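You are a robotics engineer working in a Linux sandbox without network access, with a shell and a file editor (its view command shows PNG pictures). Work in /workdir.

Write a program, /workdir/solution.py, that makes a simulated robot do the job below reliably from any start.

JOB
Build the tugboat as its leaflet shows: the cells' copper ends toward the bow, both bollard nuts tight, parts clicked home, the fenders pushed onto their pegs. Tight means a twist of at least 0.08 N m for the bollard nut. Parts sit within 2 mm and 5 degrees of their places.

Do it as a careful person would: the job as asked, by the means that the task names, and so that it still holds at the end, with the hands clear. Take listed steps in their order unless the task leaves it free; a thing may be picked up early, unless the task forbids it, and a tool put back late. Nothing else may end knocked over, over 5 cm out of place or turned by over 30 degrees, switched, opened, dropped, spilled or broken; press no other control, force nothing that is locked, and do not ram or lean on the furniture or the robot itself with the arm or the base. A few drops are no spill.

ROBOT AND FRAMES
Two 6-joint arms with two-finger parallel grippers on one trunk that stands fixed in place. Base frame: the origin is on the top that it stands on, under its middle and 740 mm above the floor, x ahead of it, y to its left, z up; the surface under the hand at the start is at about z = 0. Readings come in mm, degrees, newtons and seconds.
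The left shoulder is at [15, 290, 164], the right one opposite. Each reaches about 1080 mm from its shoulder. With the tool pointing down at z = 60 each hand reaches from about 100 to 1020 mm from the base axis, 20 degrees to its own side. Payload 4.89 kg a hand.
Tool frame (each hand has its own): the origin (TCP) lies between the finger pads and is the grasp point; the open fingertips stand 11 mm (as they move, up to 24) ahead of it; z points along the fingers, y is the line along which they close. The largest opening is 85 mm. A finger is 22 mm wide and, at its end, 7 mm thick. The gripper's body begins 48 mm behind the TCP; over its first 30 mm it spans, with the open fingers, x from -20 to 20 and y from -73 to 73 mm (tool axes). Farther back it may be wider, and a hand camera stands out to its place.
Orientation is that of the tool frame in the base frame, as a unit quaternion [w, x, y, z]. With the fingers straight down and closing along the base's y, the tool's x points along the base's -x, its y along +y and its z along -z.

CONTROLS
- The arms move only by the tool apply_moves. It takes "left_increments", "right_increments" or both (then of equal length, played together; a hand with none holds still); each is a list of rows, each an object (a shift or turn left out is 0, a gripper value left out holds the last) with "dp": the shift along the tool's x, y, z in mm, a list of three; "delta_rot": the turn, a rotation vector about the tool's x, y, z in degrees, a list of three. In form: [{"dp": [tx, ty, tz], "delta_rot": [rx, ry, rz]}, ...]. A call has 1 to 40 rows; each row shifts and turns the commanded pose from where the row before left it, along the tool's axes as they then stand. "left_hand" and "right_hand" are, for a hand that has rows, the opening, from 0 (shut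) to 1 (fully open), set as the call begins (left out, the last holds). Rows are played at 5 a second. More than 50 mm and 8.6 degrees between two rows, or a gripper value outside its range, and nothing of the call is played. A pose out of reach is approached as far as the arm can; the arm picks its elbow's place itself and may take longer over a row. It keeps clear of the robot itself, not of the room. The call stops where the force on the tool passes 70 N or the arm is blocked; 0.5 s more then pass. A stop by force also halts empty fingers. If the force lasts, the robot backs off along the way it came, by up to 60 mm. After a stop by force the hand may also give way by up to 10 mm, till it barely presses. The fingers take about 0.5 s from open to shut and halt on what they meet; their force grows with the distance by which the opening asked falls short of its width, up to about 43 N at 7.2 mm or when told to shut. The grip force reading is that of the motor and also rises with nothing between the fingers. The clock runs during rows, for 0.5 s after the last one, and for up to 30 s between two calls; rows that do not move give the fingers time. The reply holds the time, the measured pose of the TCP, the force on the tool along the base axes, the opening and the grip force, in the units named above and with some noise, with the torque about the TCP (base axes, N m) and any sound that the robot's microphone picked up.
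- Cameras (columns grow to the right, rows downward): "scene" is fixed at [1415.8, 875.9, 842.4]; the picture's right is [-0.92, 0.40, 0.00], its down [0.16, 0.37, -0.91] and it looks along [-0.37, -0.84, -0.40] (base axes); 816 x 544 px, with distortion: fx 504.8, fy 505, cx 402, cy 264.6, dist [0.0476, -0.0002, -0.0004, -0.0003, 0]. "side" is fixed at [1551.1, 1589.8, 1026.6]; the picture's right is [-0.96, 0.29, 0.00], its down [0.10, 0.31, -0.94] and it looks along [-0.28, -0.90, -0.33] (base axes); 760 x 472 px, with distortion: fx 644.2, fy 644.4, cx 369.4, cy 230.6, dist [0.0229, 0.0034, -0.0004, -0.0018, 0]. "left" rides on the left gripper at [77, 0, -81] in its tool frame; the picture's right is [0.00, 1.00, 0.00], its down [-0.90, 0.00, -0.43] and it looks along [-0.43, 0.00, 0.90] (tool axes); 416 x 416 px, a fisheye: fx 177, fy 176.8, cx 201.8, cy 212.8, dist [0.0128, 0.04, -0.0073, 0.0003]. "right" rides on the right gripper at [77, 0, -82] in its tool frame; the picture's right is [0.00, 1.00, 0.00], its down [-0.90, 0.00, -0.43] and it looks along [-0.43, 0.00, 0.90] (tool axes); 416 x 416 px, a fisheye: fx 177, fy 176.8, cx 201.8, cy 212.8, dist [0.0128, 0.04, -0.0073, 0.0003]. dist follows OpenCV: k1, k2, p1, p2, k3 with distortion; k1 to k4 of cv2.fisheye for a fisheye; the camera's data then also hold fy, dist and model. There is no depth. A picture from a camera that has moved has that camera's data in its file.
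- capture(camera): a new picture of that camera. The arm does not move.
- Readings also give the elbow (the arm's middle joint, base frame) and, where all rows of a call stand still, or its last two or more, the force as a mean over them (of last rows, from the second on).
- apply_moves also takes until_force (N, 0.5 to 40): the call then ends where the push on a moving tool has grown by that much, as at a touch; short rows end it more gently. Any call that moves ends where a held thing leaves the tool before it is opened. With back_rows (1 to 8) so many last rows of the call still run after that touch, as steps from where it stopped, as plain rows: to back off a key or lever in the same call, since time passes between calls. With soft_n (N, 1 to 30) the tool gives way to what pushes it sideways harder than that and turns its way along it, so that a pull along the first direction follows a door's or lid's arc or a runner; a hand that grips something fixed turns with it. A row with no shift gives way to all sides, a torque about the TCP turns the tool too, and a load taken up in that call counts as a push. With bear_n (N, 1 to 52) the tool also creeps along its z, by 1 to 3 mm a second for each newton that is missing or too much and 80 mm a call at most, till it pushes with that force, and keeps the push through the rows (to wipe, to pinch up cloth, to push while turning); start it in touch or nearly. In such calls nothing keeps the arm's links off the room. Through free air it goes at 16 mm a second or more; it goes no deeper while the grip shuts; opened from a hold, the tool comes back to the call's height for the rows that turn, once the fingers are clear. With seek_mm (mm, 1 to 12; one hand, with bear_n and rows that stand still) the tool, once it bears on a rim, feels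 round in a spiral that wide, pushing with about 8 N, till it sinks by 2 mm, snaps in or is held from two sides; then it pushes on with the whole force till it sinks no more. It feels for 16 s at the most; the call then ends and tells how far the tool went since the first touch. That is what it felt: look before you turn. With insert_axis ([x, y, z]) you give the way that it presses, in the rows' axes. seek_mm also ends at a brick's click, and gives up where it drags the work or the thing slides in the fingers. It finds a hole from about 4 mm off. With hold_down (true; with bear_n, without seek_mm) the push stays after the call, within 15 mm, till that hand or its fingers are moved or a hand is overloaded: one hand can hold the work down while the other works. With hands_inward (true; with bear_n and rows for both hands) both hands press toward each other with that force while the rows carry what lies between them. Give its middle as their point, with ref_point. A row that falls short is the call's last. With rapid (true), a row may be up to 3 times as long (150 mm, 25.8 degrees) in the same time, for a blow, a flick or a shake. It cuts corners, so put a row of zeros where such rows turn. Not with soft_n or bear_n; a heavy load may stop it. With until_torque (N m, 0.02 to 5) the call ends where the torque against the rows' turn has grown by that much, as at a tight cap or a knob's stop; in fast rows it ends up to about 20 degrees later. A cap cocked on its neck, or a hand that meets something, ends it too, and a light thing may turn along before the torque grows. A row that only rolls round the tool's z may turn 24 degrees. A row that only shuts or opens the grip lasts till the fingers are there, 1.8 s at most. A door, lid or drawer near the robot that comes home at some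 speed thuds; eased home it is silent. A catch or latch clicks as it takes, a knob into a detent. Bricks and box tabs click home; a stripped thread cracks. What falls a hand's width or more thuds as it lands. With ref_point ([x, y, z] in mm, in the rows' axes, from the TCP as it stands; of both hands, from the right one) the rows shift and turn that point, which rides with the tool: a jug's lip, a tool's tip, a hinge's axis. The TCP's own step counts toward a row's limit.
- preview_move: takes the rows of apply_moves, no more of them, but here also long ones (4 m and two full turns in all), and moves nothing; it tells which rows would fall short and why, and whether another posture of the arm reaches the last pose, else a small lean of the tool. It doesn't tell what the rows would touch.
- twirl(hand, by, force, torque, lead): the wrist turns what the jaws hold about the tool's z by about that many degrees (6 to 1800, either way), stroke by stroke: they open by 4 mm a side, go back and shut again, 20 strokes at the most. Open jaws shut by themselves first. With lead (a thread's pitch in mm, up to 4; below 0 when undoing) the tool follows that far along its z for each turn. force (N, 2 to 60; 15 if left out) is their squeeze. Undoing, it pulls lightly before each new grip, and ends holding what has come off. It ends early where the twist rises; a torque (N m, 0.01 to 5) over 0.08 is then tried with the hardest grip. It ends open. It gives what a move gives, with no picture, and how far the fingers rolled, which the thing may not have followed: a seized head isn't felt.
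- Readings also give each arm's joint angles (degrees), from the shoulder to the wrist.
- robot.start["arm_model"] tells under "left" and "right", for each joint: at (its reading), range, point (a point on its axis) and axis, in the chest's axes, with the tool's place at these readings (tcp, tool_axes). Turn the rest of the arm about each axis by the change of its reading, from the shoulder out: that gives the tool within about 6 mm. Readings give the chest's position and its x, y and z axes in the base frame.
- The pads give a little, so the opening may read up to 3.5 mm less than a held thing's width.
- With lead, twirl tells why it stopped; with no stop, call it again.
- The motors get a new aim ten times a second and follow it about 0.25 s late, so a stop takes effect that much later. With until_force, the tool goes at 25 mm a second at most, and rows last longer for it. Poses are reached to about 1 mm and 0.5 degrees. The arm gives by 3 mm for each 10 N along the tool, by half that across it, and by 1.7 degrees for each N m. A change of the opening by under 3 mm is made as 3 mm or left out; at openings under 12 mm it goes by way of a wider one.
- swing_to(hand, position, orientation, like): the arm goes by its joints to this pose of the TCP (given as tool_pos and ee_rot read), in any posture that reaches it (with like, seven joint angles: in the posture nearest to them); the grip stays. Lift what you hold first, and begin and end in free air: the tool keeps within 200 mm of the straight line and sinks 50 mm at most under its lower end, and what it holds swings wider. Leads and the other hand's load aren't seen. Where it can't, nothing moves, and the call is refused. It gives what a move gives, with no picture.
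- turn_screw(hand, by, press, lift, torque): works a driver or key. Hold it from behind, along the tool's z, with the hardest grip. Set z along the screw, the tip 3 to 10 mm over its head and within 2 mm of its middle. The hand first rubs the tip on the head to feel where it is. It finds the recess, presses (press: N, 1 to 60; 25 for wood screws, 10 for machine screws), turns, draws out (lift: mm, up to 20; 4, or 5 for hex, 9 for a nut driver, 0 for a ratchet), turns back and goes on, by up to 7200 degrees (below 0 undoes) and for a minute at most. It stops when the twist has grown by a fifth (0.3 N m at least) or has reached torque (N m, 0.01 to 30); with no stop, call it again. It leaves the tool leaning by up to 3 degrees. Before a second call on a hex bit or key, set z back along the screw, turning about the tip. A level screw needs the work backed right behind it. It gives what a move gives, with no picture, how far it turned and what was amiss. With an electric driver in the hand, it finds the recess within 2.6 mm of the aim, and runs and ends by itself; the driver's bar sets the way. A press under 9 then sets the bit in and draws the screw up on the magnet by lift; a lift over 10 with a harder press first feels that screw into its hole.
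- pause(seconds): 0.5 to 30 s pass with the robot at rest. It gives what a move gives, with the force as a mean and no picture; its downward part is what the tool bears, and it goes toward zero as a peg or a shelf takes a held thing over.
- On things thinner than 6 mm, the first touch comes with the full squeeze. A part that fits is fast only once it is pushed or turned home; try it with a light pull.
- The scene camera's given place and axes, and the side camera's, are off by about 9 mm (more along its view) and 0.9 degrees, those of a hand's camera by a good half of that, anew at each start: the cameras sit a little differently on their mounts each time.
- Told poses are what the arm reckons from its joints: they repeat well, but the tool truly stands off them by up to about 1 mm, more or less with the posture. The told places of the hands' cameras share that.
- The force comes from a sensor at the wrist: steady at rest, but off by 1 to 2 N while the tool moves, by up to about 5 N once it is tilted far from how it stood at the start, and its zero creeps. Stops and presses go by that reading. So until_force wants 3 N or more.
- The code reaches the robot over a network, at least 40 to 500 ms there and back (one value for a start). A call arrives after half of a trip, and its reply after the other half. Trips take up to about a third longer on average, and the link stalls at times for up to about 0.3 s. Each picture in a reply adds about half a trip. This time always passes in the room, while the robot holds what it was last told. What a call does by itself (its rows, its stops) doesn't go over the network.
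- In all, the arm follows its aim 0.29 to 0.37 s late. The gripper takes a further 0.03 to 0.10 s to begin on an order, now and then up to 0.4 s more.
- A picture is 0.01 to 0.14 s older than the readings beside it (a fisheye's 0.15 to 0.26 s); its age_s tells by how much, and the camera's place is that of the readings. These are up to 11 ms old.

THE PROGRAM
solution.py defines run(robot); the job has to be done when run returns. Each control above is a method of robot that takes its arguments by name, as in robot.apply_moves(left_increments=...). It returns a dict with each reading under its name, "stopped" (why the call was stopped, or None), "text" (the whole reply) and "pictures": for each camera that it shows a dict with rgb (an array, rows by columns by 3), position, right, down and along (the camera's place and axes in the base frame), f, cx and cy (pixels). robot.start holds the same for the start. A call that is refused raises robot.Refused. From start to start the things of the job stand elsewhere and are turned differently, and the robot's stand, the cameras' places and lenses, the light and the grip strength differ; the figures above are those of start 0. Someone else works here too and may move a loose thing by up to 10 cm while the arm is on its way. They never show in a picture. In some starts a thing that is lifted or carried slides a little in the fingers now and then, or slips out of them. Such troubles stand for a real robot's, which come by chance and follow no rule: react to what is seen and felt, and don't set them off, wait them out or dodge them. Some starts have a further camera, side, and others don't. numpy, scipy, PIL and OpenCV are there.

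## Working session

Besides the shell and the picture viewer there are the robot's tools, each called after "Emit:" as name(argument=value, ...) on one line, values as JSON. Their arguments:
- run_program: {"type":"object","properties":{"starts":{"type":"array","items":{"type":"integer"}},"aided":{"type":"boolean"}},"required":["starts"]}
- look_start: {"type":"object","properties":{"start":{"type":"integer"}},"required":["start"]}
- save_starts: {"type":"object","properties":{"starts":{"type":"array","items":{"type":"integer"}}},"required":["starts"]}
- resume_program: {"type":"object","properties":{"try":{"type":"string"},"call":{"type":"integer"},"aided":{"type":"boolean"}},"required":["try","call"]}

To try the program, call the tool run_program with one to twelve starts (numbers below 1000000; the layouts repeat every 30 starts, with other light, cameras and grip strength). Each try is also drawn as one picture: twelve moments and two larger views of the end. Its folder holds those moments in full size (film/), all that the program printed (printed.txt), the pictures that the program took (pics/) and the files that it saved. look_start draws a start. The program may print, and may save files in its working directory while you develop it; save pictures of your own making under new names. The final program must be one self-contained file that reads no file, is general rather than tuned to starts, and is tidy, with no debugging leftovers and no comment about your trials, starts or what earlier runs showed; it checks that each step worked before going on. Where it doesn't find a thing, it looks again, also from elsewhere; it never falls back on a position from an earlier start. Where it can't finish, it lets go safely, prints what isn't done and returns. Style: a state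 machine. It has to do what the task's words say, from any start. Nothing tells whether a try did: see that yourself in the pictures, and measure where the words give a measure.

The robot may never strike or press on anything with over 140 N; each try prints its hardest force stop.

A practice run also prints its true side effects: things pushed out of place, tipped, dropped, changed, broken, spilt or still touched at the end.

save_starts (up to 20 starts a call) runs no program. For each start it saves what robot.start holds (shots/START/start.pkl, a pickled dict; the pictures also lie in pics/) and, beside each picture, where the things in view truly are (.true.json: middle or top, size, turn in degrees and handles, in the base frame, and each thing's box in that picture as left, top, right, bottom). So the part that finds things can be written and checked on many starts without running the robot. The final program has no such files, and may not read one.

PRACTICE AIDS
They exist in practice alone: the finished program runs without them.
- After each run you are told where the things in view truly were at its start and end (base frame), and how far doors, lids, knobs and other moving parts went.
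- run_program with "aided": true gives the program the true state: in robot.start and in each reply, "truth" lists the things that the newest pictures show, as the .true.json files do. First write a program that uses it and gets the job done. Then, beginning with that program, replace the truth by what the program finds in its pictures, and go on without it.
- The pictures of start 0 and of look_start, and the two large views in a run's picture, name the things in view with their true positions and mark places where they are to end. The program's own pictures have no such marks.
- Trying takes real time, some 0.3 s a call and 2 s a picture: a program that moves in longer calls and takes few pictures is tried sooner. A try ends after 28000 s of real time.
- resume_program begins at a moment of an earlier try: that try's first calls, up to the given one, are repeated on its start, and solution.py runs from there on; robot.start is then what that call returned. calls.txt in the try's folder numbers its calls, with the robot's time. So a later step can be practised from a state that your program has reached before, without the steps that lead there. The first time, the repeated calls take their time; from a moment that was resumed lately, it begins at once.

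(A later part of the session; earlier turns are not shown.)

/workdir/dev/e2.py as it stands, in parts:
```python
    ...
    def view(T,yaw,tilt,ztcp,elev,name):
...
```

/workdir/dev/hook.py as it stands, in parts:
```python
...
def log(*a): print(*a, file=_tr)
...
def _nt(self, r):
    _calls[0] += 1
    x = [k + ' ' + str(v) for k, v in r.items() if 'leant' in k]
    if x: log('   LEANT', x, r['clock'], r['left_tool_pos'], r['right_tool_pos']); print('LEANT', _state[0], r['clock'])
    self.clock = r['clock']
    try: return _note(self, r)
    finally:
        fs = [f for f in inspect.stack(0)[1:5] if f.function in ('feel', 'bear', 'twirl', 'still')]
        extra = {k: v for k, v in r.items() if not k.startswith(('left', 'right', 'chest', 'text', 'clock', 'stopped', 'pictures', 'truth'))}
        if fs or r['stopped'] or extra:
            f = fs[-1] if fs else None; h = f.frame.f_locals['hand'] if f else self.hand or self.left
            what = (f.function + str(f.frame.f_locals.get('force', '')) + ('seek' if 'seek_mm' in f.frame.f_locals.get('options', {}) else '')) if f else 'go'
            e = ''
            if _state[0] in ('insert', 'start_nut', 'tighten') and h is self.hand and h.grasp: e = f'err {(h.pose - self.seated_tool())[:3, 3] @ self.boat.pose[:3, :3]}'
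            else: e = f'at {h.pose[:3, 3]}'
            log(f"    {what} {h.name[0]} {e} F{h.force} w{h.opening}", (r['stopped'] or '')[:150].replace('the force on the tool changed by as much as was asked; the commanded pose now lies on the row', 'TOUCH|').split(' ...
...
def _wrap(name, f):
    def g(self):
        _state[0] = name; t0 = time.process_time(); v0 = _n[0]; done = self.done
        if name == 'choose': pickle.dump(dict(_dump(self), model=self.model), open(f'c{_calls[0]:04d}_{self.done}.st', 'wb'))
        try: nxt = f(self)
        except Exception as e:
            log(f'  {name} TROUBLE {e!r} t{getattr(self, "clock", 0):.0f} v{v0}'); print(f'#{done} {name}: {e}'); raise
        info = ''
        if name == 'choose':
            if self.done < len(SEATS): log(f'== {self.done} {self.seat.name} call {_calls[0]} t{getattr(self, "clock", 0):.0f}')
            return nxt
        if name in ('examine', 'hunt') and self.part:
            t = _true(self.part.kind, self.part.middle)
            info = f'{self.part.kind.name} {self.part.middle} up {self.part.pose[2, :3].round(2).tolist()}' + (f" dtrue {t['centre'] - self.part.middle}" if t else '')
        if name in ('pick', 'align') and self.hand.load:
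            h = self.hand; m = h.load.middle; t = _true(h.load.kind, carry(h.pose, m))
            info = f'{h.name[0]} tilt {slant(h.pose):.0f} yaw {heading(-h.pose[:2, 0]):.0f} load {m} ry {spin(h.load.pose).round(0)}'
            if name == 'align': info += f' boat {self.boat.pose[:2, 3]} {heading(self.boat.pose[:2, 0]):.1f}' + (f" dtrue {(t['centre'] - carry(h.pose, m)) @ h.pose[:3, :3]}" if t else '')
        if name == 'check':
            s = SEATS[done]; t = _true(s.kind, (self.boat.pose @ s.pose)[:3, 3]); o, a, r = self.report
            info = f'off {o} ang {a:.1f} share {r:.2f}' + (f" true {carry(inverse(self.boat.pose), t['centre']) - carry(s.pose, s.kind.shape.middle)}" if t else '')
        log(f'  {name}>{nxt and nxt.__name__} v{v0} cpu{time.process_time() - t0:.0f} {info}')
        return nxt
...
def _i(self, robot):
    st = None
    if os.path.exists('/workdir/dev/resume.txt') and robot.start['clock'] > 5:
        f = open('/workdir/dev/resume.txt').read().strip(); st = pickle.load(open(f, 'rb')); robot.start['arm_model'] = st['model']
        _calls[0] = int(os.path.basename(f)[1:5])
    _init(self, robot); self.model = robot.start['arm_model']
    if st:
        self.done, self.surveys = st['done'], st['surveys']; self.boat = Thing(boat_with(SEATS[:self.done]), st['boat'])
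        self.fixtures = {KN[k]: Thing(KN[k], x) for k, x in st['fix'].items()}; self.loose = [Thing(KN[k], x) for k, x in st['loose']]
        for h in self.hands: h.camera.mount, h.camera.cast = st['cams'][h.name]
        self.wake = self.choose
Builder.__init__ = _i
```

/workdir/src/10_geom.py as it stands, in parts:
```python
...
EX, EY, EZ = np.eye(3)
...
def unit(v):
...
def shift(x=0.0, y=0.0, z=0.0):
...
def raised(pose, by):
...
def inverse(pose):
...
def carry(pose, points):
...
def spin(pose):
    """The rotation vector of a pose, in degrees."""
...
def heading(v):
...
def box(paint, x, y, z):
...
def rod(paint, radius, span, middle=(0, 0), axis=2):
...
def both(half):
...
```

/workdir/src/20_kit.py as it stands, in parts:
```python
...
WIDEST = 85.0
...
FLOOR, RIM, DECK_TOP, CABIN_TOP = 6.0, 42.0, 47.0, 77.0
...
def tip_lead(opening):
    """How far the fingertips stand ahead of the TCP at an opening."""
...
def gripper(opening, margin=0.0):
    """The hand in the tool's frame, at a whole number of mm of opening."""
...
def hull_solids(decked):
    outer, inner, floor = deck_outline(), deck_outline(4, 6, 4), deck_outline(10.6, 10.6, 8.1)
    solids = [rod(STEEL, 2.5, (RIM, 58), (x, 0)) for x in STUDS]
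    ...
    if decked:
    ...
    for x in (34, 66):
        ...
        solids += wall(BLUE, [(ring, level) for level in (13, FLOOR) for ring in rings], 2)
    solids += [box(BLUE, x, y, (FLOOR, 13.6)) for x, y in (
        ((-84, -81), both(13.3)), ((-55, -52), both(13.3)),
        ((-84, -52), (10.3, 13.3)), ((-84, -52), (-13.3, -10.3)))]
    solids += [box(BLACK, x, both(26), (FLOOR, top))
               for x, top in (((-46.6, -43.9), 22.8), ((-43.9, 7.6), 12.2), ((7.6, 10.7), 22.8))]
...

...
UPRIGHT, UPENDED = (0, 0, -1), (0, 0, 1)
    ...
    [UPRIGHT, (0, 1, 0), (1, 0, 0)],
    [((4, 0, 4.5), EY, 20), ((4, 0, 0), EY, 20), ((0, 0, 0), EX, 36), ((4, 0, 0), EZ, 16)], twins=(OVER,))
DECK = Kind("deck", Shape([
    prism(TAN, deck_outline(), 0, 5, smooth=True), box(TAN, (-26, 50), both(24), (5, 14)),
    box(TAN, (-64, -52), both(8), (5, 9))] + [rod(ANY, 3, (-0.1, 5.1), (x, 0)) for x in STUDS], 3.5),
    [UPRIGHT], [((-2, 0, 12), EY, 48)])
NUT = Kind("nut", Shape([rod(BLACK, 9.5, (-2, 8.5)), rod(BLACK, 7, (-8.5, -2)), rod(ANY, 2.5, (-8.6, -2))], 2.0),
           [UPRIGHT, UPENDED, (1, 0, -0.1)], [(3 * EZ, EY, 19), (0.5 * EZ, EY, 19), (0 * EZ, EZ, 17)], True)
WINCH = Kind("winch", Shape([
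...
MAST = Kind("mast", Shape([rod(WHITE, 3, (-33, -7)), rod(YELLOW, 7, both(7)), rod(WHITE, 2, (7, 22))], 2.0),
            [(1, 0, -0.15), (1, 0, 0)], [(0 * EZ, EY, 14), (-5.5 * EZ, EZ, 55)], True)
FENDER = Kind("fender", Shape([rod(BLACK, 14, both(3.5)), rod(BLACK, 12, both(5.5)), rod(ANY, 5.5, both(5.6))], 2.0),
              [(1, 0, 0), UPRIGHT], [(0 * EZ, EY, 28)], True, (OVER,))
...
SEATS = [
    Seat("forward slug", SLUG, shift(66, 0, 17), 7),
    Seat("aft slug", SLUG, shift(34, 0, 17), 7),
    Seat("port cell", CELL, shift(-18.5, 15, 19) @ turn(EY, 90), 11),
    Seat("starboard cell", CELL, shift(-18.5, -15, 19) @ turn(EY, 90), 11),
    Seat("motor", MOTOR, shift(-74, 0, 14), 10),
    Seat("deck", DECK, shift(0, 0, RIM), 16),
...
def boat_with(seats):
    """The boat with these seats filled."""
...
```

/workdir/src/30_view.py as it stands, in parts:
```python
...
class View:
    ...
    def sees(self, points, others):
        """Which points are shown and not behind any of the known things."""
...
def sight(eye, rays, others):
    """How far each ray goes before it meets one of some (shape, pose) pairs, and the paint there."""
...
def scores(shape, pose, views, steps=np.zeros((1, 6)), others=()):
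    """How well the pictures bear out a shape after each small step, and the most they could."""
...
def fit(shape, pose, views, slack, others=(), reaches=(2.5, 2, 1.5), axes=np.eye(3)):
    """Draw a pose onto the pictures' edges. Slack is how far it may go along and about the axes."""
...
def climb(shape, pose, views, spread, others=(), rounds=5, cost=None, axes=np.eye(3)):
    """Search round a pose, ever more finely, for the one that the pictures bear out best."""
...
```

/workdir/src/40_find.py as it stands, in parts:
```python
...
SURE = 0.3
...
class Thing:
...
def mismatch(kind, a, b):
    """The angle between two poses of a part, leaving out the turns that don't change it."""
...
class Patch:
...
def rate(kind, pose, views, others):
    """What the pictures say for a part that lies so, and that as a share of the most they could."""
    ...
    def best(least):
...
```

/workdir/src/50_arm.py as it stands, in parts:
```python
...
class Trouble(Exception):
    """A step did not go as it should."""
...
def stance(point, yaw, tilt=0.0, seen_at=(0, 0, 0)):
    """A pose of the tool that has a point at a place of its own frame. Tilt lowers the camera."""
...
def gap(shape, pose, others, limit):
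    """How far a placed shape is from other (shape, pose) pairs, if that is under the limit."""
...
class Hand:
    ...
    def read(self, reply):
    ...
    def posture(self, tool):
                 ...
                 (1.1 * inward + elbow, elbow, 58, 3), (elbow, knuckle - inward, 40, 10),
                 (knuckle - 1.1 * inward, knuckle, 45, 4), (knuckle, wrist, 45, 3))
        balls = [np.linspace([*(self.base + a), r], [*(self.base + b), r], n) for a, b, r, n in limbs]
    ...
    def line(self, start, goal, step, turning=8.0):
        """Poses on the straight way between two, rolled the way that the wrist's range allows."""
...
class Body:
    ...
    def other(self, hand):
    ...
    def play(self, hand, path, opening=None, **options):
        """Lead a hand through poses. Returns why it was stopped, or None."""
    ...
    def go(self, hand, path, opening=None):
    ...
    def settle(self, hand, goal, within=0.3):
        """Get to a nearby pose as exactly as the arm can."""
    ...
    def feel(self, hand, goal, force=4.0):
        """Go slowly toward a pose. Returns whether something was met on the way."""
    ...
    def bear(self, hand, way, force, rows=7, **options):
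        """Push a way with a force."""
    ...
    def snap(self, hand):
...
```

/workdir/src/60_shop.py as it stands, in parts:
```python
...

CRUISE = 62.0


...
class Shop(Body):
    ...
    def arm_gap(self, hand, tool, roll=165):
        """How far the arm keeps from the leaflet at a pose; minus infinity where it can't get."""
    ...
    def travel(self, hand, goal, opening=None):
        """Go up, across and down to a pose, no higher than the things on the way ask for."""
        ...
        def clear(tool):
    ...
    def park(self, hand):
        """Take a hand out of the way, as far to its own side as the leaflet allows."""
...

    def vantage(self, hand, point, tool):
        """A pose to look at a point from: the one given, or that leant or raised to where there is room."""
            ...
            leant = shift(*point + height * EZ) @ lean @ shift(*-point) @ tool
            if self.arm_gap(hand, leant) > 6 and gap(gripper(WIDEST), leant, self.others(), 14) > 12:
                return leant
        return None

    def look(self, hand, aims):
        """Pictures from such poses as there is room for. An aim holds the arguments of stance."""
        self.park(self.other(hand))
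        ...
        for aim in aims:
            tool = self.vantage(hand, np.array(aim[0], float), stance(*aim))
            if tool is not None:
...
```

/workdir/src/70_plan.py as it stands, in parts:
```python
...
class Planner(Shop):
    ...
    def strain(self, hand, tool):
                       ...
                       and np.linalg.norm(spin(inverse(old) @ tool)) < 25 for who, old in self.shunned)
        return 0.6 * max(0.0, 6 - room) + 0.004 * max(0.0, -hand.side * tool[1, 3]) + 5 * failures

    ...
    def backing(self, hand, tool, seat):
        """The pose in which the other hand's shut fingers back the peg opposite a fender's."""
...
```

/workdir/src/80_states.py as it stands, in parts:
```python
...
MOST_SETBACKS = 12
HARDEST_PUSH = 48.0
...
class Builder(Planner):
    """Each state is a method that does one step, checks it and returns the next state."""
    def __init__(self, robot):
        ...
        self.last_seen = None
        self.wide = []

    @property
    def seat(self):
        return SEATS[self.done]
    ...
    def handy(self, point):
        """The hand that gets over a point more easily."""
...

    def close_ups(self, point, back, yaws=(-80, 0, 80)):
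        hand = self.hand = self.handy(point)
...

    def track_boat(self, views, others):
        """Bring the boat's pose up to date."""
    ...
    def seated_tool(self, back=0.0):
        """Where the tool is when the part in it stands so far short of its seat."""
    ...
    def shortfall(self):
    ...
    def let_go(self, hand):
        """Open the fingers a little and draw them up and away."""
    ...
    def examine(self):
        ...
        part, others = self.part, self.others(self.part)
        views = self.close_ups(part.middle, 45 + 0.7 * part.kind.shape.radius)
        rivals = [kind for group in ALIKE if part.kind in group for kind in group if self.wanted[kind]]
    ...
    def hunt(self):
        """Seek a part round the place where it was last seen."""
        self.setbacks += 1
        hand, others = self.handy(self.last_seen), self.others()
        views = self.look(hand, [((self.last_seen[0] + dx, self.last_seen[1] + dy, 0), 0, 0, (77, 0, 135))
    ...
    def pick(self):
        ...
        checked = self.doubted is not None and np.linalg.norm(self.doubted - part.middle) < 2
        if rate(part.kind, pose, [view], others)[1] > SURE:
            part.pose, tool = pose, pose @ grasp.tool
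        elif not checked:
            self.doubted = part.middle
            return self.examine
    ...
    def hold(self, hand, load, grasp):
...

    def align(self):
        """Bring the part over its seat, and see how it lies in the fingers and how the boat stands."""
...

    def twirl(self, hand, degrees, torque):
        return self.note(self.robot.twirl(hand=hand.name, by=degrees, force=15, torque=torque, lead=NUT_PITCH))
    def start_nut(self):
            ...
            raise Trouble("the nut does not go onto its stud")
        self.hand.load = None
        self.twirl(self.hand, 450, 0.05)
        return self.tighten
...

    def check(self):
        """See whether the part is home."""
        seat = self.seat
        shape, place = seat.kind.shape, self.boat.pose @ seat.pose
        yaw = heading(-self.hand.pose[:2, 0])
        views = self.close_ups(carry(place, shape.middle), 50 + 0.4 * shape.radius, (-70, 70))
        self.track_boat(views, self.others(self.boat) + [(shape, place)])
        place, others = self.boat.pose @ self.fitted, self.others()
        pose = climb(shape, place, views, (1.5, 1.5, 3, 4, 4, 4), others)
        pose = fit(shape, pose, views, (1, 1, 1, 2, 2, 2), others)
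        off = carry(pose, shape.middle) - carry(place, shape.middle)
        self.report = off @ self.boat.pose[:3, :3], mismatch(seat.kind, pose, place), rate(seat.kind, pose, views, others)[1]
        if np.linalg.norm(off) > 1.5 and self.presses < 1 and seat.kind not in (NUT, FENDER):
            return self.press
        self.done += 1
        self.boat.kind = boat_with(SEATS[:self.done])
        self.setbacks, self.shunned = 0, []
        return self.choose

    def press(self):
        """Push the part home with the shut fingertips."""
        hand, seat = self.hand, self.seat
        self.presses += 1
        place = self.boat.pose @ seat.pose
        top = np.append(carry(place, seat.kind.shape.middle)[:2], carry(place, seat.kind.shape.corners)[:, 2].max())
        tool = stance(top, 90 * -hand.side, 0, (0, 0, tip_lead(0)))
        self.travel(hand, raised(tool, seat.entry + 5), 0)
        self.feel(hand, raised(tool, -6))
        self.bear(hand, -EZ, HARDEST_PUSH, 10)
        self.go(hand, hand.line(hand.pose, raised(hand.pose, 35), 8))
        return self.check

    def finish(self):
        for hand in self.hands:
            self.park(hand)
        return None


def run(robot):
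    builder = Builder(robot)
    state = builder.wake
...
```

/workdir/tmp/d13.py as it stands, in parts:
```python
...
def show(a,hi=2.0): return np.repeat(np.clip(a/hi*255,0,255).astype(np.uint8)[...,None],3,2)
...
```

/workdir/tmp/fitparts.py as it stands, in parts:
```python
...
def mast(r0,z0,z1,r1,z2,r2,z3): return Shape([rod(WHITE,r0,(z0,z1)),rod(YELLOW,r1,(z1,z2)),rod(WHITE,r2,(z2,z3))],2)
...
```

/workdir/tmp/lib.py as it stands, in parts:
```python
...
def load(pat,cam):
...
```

```bash
cd /workdir && python - <<'E'
def sub(f,a,b):
    s=open(f).read(); assert s.count(a)==1,(f,a,s.count(a)); open(f,'w').write(s.replace(a,b))
k='src/20_kit.py'
sub(k,'''    solids += [box(BLUE, x, y, (FLOOR, 13.6)) for x, y in (
        ((-84, -81), both(13.3)), ((-55, -52), both(13.3)),
        ((-84, -52), (10.3, 13.3)), ((-84, -52), (-13.3, -10.3)))]
''','''    solids += [box(BLUE, x, y, (FLOOR, 16.5)) for x, y in (
        ((-83.3, -81), both(13)), ((-55.3, -53), both(13)),
        ((-83.3, -53), (10.7, 13)), ((-83.3, -53), (-13, -10.7)))]
''')
sub(k,"rod(BLACK, 9.5, (-2, 8.5)), rod(BLACK, 7, (-8.5, -2)), rod(ANY, 2.5, (-8.6, -2))","rod(BLACK, 9.2, (-3.8, 8.3)), rod(BLACK, 6.8, (-8.5, -3.8)), rod(ANY, 2.7, (-8.6, -4))")
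sub(k,"[UPRIGHT, UPENDED, (1, 0, -0.1)], [(3 * EZ, EY, 19), (0.5 * EZ, EY, 19),","[UPRIGHT, UPENDED, (1, 0, -0.03)], [(3 * EZ, EY, 19), (-EZ, EY, 19),")
sub(k,'shift(-74, 0, 14), 10)','shift(-74, 0, 19.7), 5)')
sub(k,"((4, 0, 4.5), EY, 20), ((4, 0, 0), EY, 20)","((4, 0, 4), EY, 20), ((4, 0, 0), EY, 20)")
a='src/50_arm.py'
sub(a,"(knuckle - 1.1 * inward, knuckle, 45, 4), (knuckle, wrist, 45, 3))","(knuckle - 1.1 * inward, knuckle + 0.1 * inward, 48, 5),\n                 (1.1 * knuckle - 0.1 * wrist, 1.1 * wrist - 0.1 * knuckle, 47, 4))")
p='src/70_plan.py'
sub(p,"return 0.6 * max(0.0, 6 - room) + 0.004 * max(0.0, -hand.side * tool[1, 3]) + 5 * failures","return (0.5 * max(0.0, 10 - room) + 3 * max(0.0, -room)\n                + 0.004 * max(0.0, -hand.side * tool[1, 3]) + 5 * failures)")
s='src/60_shop.py'
sub(s,'''            if self.arm_gap(hand, leant) > 6 and gap(gripper(WIDEST), leant, self.others(), 14) > 12:
                return leant
''','''            eye = carry(leant, LENS)
            if self.arm_gap(hand, leant) > 6 and gap(gripper(WIDEST), leant, self.others(), 14) > 12 and (
                    sight(eye, unit(point - eye)[None], others)[0][0] > np.linalg.norm(point - eye) - 8):
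                return leant
''')
sub(s,"def vantage(self, hand, point, tool):","def vantage(self, hand, point, tool, others):")
sub(s,'''    def look(self, hand, aims):
        """Pictures from such poses as there is room for. An aim holds the arguments of stance."""''','''    def look(self, hand, aims, past=()):
        """Pictures from such poses as there is room for, with a free sight past some things.

        An aim holds the arguments of stance.
        """''')
sub(s,"stance(*aim))","stance(*aim), past)")
sub(s,"CRUISE = 62.0","CRUISE = 62.0\nLENS = (77, 0, -81)")
b='src/80_states.py'
s=open(b).read()
def cut(a,z,new):
    global s
    i=s.index(a);j=s.index(z,i) if z else len(s);s=s[:i]+new+s[j:]
cut('    def close_ups(','    def track_boat','''    def close_ups(self, point, back, past, slants=((-80, 22), (0, -10), (80, 22))):
        """Pictures of a place from several sides, taken by the hand that gets there best."""
        hand = self.hand = self.handy(point)
        slants = sorted(slants, reverse=bool(heading(-hand.pose[:2, 0]) > 0))
        views = self.look(hand, [(point, yaw, tilt, (5, 0, back)) for yaw, tilt in slants], past)
        if len(views) < 2:
            views += self.look(hand, [(point, yaw, 0, (60, 0, back + 30)) for yaw in (-45, 45)])
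        if len(views) < 2:
            raise Trouble("there is no room to look")
        return views

''')
s=s.replace("self.close_ups(part.middle, 45 + 0.7 * part.kind.shape.radius)","self.close_ups(part.middle, 28 + 0.9 * part.kind.shape.radius, others)")
s=s.replace('''        if rate(part.kind, pose, [view], others)[1] > SURE:
            part.pose, tool = pose, pose @ grasp.tool
        elif not checked:
''','''        if rate(part.kind, pose, [view], others)[1] > SURE:
            part.pose, tool = pose, pose @ grasp.tool
        elif not checked and view.sees(part.middle[None], others)[0]:
''')
cut('    def align(','    def twirl','''    def slip(self, view):
        """Bring the part's place in the fingers up to date. Returns how far it has slid."""
        hand, others = self.hand, self.others()
        shape, before, axes = hand.load.kind.shape, view.tool @ hand.load.pose, view.tool[:3, :3]
        pose = climb(shape, before, [view], (0.3, 0, 3, 0, 4, 0), others, axes=axes)
        (old, most), (new, _) = (scores(shape, place, [view], others=others) for place in (before, pose))
        self.report = (new[0] - old[0]) / most, old[0] / most, (carry(pose, shape.middle) - carry(before, shape.middle)) @ axes, spin(inverse(before) @ pose)
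        if new[0] - old[0] < 0.2 * most:
            pose = before
        view.carried.append((shape, pose))
        self.hold(hand, Thing(hand.load.kind, inverse(view.tool) @ pose), hand.grasp)
        return np.linalg.norm(carry(pose, shape.corners) - carry(before, shape.corners), axis=1).max()

    def align(self):
        """Bring the part over its seat, and see how it lies in the fingers and how the boat stands."""
        hand, seat, views = self.hand, self.seat, []
        aside = 110 * self.boat.pose[:3, 1] * np.sign(self.boat.pose[0, 1]) * (seat.kind is DECK)
        for offset in (aside + 45 * EZ, 0 * EZ):
            self.travel(hand, shift(*offset) @ self.seated_tool(seat.entry + 8))
            views.append(self.snap(hand))
            if self.slip(views[-1]) > 3:
                return self.lay_down
            self.track_boat(views, self.others(self.boat))
        return self.insert

    def insert(self):
        hand, seat = self.hand, self.seat
        if seat.kind is FENDER:
            helper, (_, pose) = self.other(hand), self.backing(hand, self.seated_tool(), seat)
            if pose is None:
                raise Trouble("the other hand can't back the boat")
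            self.travel(helper, shift(*8 * self.way) @ pose, 0)
            self.settle(helper, pose, 0.6)
        self.settle(hand, self.seated_tool(seat.entry + 3))
        self.sounds.clear()
        self.feel(hand, self.seated_tool(-3))
        self.bear(hand, self.way, 5 if seat.kind is NUT else 30)
        if self.shortfall() > seat.entry - 2:
            self.bear(hand, self.way, 8 if seat.kind is NUT else 30, seek_mm=4)
        if seat.kind is NUT:
            return self.start_nut
        if seat.kind is FENDER:
            self.bear(hand, self.way, HARDEST_PUSH)
        self.presses = 0
        self.resume = self.check
        self.let_go(hand)
        if seat.kind is FENDER:
            self.go(helper, helper.line(helper.pose, shift(*10 * self.way) @ helper.pose, 5))
        return self.check

''')
s=s.replace('''        self.hand.load = None
        self.twirl(''','''        self.hand.load, self.resume = None, self.check
        self.twirl(''')
cut('    def check(',None,'''    def check(self):
        """See whether the part is home."""
        seat = self.seat
        shape, place = seat.kind.shape, self.boat.pose @ seat.pose
        views = self.close_ups(carry(place, shape.middle), 50 + 0.4 * shape.radius, self.others(), ((-70, 5), (70, 5)))
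        self.track_boat(views, self.others(self.boat) + [(shape, place)])
        place, others = self.boat.pose @ self.fitted, self.others()
        pose = climb(shape, place, views, (1.5, 1.5, 3, 4, 4, 4), others)
        pose = fit(shape, pose, views, (1, 1, 1, 2, 2, 2), others)
        total, most = scores(shape, pose, views, others=others)
        off = carry(pose, shape.middle) - carry(place, shape.middle)
        proud, tilt = -off @ self.way, mismatch(seat.kind, pose, place)
        self.report = off @ self.boat.pose[:3, :3], tilt, total[0] / most
        in_line = total[0] > 0.15 * most and np.linalg.norm(off + proud * self.way) < 2.5 and tilt < 12
        firm = self.sounds or self.presses or seat.kind in (NUT, FENDER)
        if in_line and firm and proud < 1.6:
            return self.tick_off
        if in_line and self.presses < 2 and seat.kind not in (NUT, FENDER):
            return self.press
        self.setbacks += 1
        self.part, self.resume = Thing(seat.kind, pose), self.choose
        self.loose.append(self.part)
        return self.examine

    def press(self):
        """Push the part home with the fingertips: shut, or astride the top of the mast."""
        hand, seat = self.hand, self.seat
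        self.presses += 1
        place, opening = self.boat.pose @ seat.pose, 8 * (seat.kind is MAST)
        middle, top = carry(place, seat.kind.shape.middle), carry(place, seat.kind.shape.corners)[:, 2].max()
        tool = stance(middle, 90 * -hand.side, 0, (0, 0, tip_lead(opening)))
        self.travel(hand, raised(tool, top - middle[2] + seat.entry + 3), opening)
        if not self.feel(hand, tool):
            raise Trouble(f"the fingers did not meet the {seat.name}")
        self.bear(hand, -EZ, HARDEST_PUSH, 10)
        self.go(hand, hand.line(hand.pose, raised(hand.pose, 40), 8))
        return self.check

    def tick_off(self):
        self.done += 1
        self.boat.kind = boat_with(SEATS[:self.done])
        self.setbacks, self.shunned, self.resume = 0, [], self.choose
        return self.choose

    # When things go wrong, and the end

    def recover(self):
        """Draw the hands up out of whatever they met, and take the step up again."""
        self.shunned += [self.attempt] if self.attempt else []
        self.attempt = None
        for hand in self.hands:
            if hand.pose[2, 3] < 200:
                self.play(hand, hand.line(hand.pose, raised(hand.pose, 40), 8))
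        return self.lay_down if self.hand and self.hand.load else self.resume

    def after(self, trouble):
        """The state that follows a step that went wrong."""
        self.setbacks += 1
        if isinstance(trouble, Slipped):
            self.last_seen = carry(self.hand.pose, self.hand.load.middle)
            self.hand.load, self.resume = None, self.hunt
        return self.recover

    def finish(self):
        for hand in self.hands:
            self.park(hand)
        for seat in SEATS[self.done:]:
            print(f"Not done: the {seat.name}.")
        return None


def run(robot):
    builder = Builder(robot)
    state = builder.wake
    while state:
        if builder.setbacks > MOST_SETBACKS:
            state = builder.finish
        try:
            state = state()
        except (Trouble, robot.Refused) as trouble:
            state = builder.after(trouble)
''')
s=s.replace("        self.wide = []\n\n    @property","        self.wide = []\n        self.resume = self.wake\n\n    @property")
s=s.replace('''        self.wide = []
        return self.survey''','''        self.wide, self.resume = [], self.choose
        return self.survey''')
s=s.replace('''        self.setbacks += 1
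        hand, others = self.handy(self.last_seen), self.others()''','''        self.setbacks, self.resume = self.setbacks + 1, self.choose
        hand, others = self.handy(self.last_seen), self.others()''')
open(b,'w').write(s)
h='dev/hook.py'
sub(h,"        self.wake = self.choose\n","        self.wake = self.resume = self.choose\n")
sub(h,"if name == 'choose':\n            if","if name == 'tick_off': return nxt\n        if name == 'choose':\n            if")
sub(h,"""(f" dtrue {t['centre'] - self.part.middle}" if t else '')""","""(f" dtrue {t['centre'] - self.part.middle} tilt {t['tilt']}" if t else '')""")
sub(h,"""            if name == 'align': info += f' boat""","""            if name == 'align': info = info.split(' ry')[0] + ' slip %.2f/%.2f %s %s' % self.report + f' boat""")
sub(h,"        log(f'  {name}>","        if name != 'route': log(f'  {name}>")
sub(h,"('feel', 'bear', 'twirl', 'still')]","('feel', 'bear', 'twirl')]")
E
./mk.sh dev/hook.py
```

```text
(no output)
```

Emit:
run_program(starts=[0,5,13,6], aided=true)

```text
start 0: the program ran to its end; ended at 1134 s after 429 calls; force stops 0; side effects: none; picture: runs/012_start0/film.png
truly, at the start (base frame, mm): ballast slug middle [587.0, -413.0, 20.0], turned -73.0 degrees; ballast slug middle [619.0, -281.0, 20.0], turned 131.0 degrees; tugboat deck middle [610.0, -110.0, 26.0], turned 90.0 degrees; tire fender middle [459.0, -366.0, 27.0], turned 90.0 degrees; tire fender middle [459.0, -306.0, 27.0], turned 90.0 degrees; tire fender middle [411.0, -366.0, 27.0], turned 90.0 degrees; tire fender middle [411.0, -306.0, 27.0], turned 90.0 degrees; boat motor middle [650.0, -426.0, 17.0], turned 90.0 degrees; green cell middle [508.0, -263.0, 16.0], turned 1.0 degrees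; green cell middle [531.0, -410.0, 16.0], turned 170.0 degrees; bollard nut middle [601.0, 41.0, 18.0], turned 68.0 degrees; bollard nut middle [635.0, 184.0, 18.0], turned -92.0 degrees; tugboat cabin middle [419.0, 134.0, 29.0], turned -162.0 degrees; tow winch middle [633.0, 89.0, 19.0], turned -78.0 degrees; wheelhouse middle [508.0, 62.0, 26.0], turned 90.0 degrees; smokestack middle [432.0, 266.0, 13.0], turned -83.0 degrees
truly, at the end (base frame, mm): ballast slug middle [461.0, -75.0, 26.0], turned -3.0 degrees; ballast slug middle [462.0, -43.0, 26.0], turned -35.0 degrees; tugboat deck middle [610.0, -110.0, 26.0], turned 90.0 degrees; tire fender middle [459.0, -366.0, 27.0], turned 90.0 degrees; tire fender middle [459.0, -306.0, 27.0], turned 90.0 degrees; tire fender middle [411.0, -366.0, 27.0], turned 90.0 degrees; tire fender middle [411.0, -306.0, 27.0], turned 90.0 degrees; boat motor middle [650.0, -425.0, 17.0], turned 90.0 degrees; green cell middle [446.0, -127.0, 28.0], turned 89.0 degrees; green cell middle [477.0, -127.0, 28.0], turned 89.0 degrees; bollard nut middle [601.0, 41.0, 18.0], turned 68.0 degrees; bollard nut middle [635.0, 184.0, 18.0], turned -92.0 degrees; tugboat cabin middle [419.0, 134.0, 29.0], turned -162.0 degrees; tow winch middle [634.0, 89.0, 19.0], turned -78.0 degrees; wheelhouse middle [508.0, 62.0, 26.0], turned 90.0 degrees; smokestack middle [432.0, 266.0, 13.0], turned -83.0 degrees
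#1 pick: no free way for the left hand
LEANT pick 404.1
LEANT pick 405.8
LEANT pick 407.1
LEANT pick 409.4
#1 pick: the fingers met something over the slug
LEANT recover 411.5
#1 pick: no free way for the left hand
LEANT pick 507.1
LEANT pick 508.8
LEANT pick 510.0
LEANT pick 511.3
LEANT pick 514.0
#1 pick: the fingers met something over the slug
LEANT recover 516.0
LEANT pick 572.9
LEANT pick 574.6
LEANT pick 575.8
LEANT pick 577.9
#1 pick: the fingers met something over the slug
LEANT recover 580.0
LEANT pick 638.3
LEANT pick 640.0
LEANT pick 641.3
LEANT pick 643.4
#1 pick: the fingers met something over the slug
LEANT recover 645.5
#1 pick: no free way for the left hand
#3 pick: no free way for the left hand
#3 pick: no free way for the left hand
#3 pick: no free way for the left hand
#3 pick: no free way for the left hand
#4 examine: there is no room to look
#4 examine: there is no room to look
#4 examine: there is no room to look
#4 examine: there is no room to look
#4 examine: there is no room to look
#4 examine: there is no room to look
#4 examine: there is no room to look
#4 examine: there is no room to look
#4 examine: there is no room to look
#4 examine: there is no room to look
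#4 examine: there is no room to look
#4 examine: there is no room to look
#4 examine: there is no room to look
Not done: the motor.
Not done: the deck.
Not done: the bow nut.
Not done: the stern nut.
Not done: the winch.
Not done: the cabin.
Not done: the smokestack.
Not done: the wheelhouse.
Not done: the stack ring.
Not done: the roof.
Not done: the mast.
Not done: the forward starboard fender.
Not done: the aft starboard fender.
Not done: the forward port fender.
Not done: the aft port fender.

start 5: the program ran to its end; ended at 1221 s after 685 calls; force stops 0; side effects: none; picture: runs/012_start5/film.png
truly, at the start (base frame, mm): ballast slug middle [657.0, -156.0, 20.0], turned 77.0 degrees; ballast slug middle [622.0, -322.0, 20.0], turned 171.0 degrees; tugboat deck middle [610.0, -10.0, 26.0], turned 90.0 degrees; tire fender middle [459.0, -266.0, 27.0], turned 90.0 degrees; tire fender middle [459.0, -206.0, 27.0], turned 90.0 degrees; tire fender middle [411.0, -266.0, 27.0], turned 90.0 degrees; tire fender middle [411.0, -206.0, 27.0], turned 90.0 degrees; boat motor middle [509.0, -176.0, 17.0], turned 96.0 degrees; green cell middle [681.0, -340.0, 7.0], turned 51.0 degrees; green cell middle [465.0, -328.0, 16.0], turned -164.0 degrees; bollard nut middle [483.0, 291.0, 18.0], turned 92.0 degrees; bollard nut middle [665.0, 238.0, 18.0], turned 24.0 degrees; tugboat cabin middle [420.0, 205.0, 29.0], turned 90.0 degrees; tow winch middle [693.0, 147.0, 10.0], turned 23.0 degrees; wheelhouse middle [493.0, 160.0, 26.0], turned -45.0 degrees; smokestack middle [585.0, 153.0, 31.0], turned 90.0 degrees
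truly, at the end (base frame, mm): ballast slug middle [463.0, 58.0, 26.0], turned 81.0 degrees; ballast slug middle [463.0, 26.0, 26.0], turned -162.0 degrees; tugboat deck middle [462.0, -8.0, 58.0], turned 89.0 degrees; tire fender middle [459.0, -266.0, 27.0], turned 90.0 degrees; tire fender middle [459.0, -206.0, 27.0], turned 90.0 degrees; tire fender middle [411.0, -266.0, 27.0], turned 90.0 degrees; tire fender middle [411.0, -206.0, 27.0], turned 90.0 degrees; boat motor middle [462.0, -83.0, 29.0], turned 89.0 degrees; green cell middle [478.0, -26.0, 28.0], turned 89.0 degrees; green cell middle [448.0, -26.0, 28.0], turned 89.0 degrees; bollard nut middle [484.0, 291.0, 18.0], turned 92.0 degrees; bollard nut middle [551.0, 97.0, 18.0], turned 164.0 degrees; tugboat cabin middle [421.0, 205.0, 29.0], turned 90.0 degrees; tow winch middle [693.0, 147.0, 10.0], turned 23.0 degrees; wheelhouse middle [494.0, 160.0, 26.0], turned -45.0 degrees; smokestack middle [586.0, 153.0, 31.0], turned 90.0 degrees
#5 check: the boat is not where it was
#5 check: the boat is not where it was
Not done: the bow nut.
Not done: the stern nut.
Not done: the winch.
Not done: the cabin.
Not done: the smokestack.
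Not done: the wheelhouse.
Not done: the stack ring.
Not done: the roof.
Not done: the mast.
Not done: the forward starboard fender.
Not done: the aft starboard fender.
Not done: the forward port fender.
Not done: the aft port fender.

start 13: the program ran to its end; ended at 1769 s after 810 calls; force stops 0; side effects: none; picture: runs/012_start13/film.png
truly, at the start (base frame, mm): ballast slug middle [584.0, -176.0, 20.0], turned 88.0 degrees; ballast slug middle [508.0, -353.0, 10.0], turned 172.0 degrees; tugboat deck middle [610.0, -10.0, 26.0], turned 90.0 degrees; tire fender middle [459.0, -266.0, 27.0], turned 90.0 degrees; tire fender middle [459.0, -206.0, 27.0], turned 90.0 degrees; tire fender middle [411.0, -266.0, 27.0], turned 90.0 degrees; tire fender middle [411.0, -206.0, 27.0], turned 90.0 degrees; boat motor middle [371.0, -351.0, 10.0], turned 8.0 degrees; green cell middle [632.0, -250.0, 16.0], turned 179.0 degrees; green cell middle [642.0, -311.0, 16.0], turned 73.0 degrees; bollard nut middle [593.0, 301.0, 18.0], turned 81.0 degrees; bollard nut middle [437.0, 309.0, 18.0], turned -18.0 degrees; tugboat cabin middle [426.0, 245.0, 29.0], turned 2.0 degrees; tow winch middle [633.0, 262.0, 19.0], turned -76.0 degrees; wheelhouse middle [508.0, 162.0, 26.0], turned 90.0 degrees; smokestack middle [650.0, 345.0, 13.0], turned 95.0 degrees
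truly, at the end (base frame, mm): ballast slug middle [465.0, 58.0, 26.0], turned -112.0 degrees; ballast slug middle [466.0, 27.0, 26.0], turned -35.0 degrees; tugboat deck middle [466.0, -8.0, 58.0], turned 91.0 degrees; tire fender middle [460.0, -266.0, 27.0], turned 90.0 degrees; tire fender middle [460.0, -206.0, 27.0], turned 90.0 degrees; tire fender middle [412.0, -266.0, 27.0], turned 90.0 degrees; tire fender middle [412.0, -206.0, 27.0], turned 90.0 degrees; boat motor middle [467.0, -82.0, 29.0], turned 90.0 degrees; green cell middle [451.0, -26.0, 28.0], turned 91.0 degrees; green cell middle [481.0, -25.0, 28.0], turned 91.0 degrees; bollard nut middle [465.0, 86.0, 63.0], turned -111.0 degrees; bollard nut middle [616.0, 115.0, 18.0], turned -158.0 degrees; tugboat cabin middle [427.0, 245.0, 29.0], turned 2.0 degrees; tow winch middle [634.0, 262.0, 19.0], turned -76.0 degrees; wheelhouse middle [509.0, 162.0, 26.0], turned 90.0 degrees; smokestack middle [650.0, 345.0, 13.0], turned 95.0 degrees
#0 press: the right hand fell short
#3 pick: no free way for the left hand
#3 pick: no free way for the left hand
#3 pick: no free way for the left hand
#3 pick: no free way for the left hand
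LEANT pick 662.3
#5 check: the boat is not where it was
#5 check: the boat is not where it was
#6 pick: the fingers did not close well on the nut
Not done: the stern nut.
Not done: the winch.
Not done: the cabin.
Not done: the smokestack.
Not done: the wheelhouse.
Not done: the stack ring.
Not done: the roof.
Not done: the mast.
Not done: the forward starboard fender.
Not done: the aft starboard fender.
Not done: the forward port fender.
Not done: the aft port fender.

start 6: the program ran to its end; ended at 1358 s after 700 calls; force stops 0; side effects: none; picture: runs/012_start6/film.png
truly, at the start (base frame, mm): ballast slug middle [515.0, -255.0, 20.0], turned -6.0 degrees; ballast slug middle [597.0, -264.0, 20.0], turned -133.0 degrees; tugboat deck middle [610.0, -110.0, 26.0], turned 90.0 degrees; tire fender middle [459.0, -366.0, 27.0], turned 90.0 degrees; tire fender middle [459.0, -306.0, 27.0], turned 90.0 degrees; tire fender middle [411.0, -366.0, 27.0], turned 90.0 degrees; tire fender middle [411.0, -306.0, 27.0], turned 90.0 degrees; boat motor middle [693.0, -282.0, 10.0], turned -167.0 degrees; green cell middle [599.0, -319.0, 16.0], turned -138.0 degrees; green cell middle [592.0, -439.0, 7.0], turned -1.0 degrees; bollard nut middle [495.0, 257.0, 9.0], turned 61.0 degrees; bollard nut middle [574.0, 202.0, 18.0], turned 8.0 degrees; tugboat cabin middle [350.0, 171.0, 27.0], turned 15.0 degrees; tow winch middle [684.0, 64.0, 14.0], turned -47.0 degrees; wheelhouse middle [452.0, 206.0, 26.0], turned -96.0 degrees; smokestack middle [505.0, 49.0, 22.0], turned -9.0 degrees
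truly, at the end (base frame, mm): ballast slug middle [468.0, -41.0, 26.0], turned -83.0 degrees; ballast slug middle [467.0, -74.0, 26.0], turned 155.0 degrees; tugboat deck middle [466.0, -108.0, 58.0], turned 88.0 degrees; tire fender middle [460.0, -366.0, 27.0], turned 90.0 degrees; tire fender middle [460.0, -306.0, 27.0], turned 90.0 degrees; tire fender middle [412.0, -366.0, 27.0], turned 90.0 degrees; tire fender middle [412.0, -306.0, 27.0], turned 90.0 degrees; boat motor middle [463.0, -182.0, 29.0], turned 88.0 degrees; green cell middle [450.0, -125.0, 28.0], turned 88.0 degrees; green cell middle [480.0, -126.0, 28.0], turned 88.0 degrees; bollard nut middle [495.0, 257.0, 9.0], turned 61.0 degrees; bollard nut middle [611.0, 85.0, 18.0], turned -100.0 degrees; tugboat cabin middle [350.0, 171.0, 27.0], turned 15.0 degrees; tow winch middle [685.0, 65.0, 14.0], turned -47.0 degrees; wheelhouse middle [453.0, 206.0, 26.0], turned -96.0 degrees; smokestack middle [506.0, 49.0, 22.0], turned -9.0 degrees
#5 check: the boat is not where it was
Not done: the bow nut.
Not done: the stern nut.
Not done: the winch.
Not done: the cabin.
Not done: the smokestack.
Not done: the wheelhouse.
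Not done: the stack ring.
Not done: the roof.
Not done: the mast.
Not done: the forward starboard fender.
Not done: the aft starboard fender.
Not done: the forward port fender.
Not done: the aft port fender.
```

```bash
cd /workdir && ls && wc -l src/* dev/*
```

```text
dev
mk.sh
pics
runs
shots
solution.py
src
start0
tmp
    19 src/00_head.py
   196 src/10_geom.py
   210 src/20_kit.py
   364 src/30_view.py
   241 src/40_find.py
   166 src/50_arm.py
   105 src/60_shop.py
   198 src/70_plan.py
   411 src/80_states.py
    22 dev/e1.py
    24 dev/e2.py
    27 dev/e3.py
    59 dev/e4.py
    27 dev/e5.py
    80 dev/hook.py
    23 dev/t1.py
    56 dev/xlib.py
  2228 total
```

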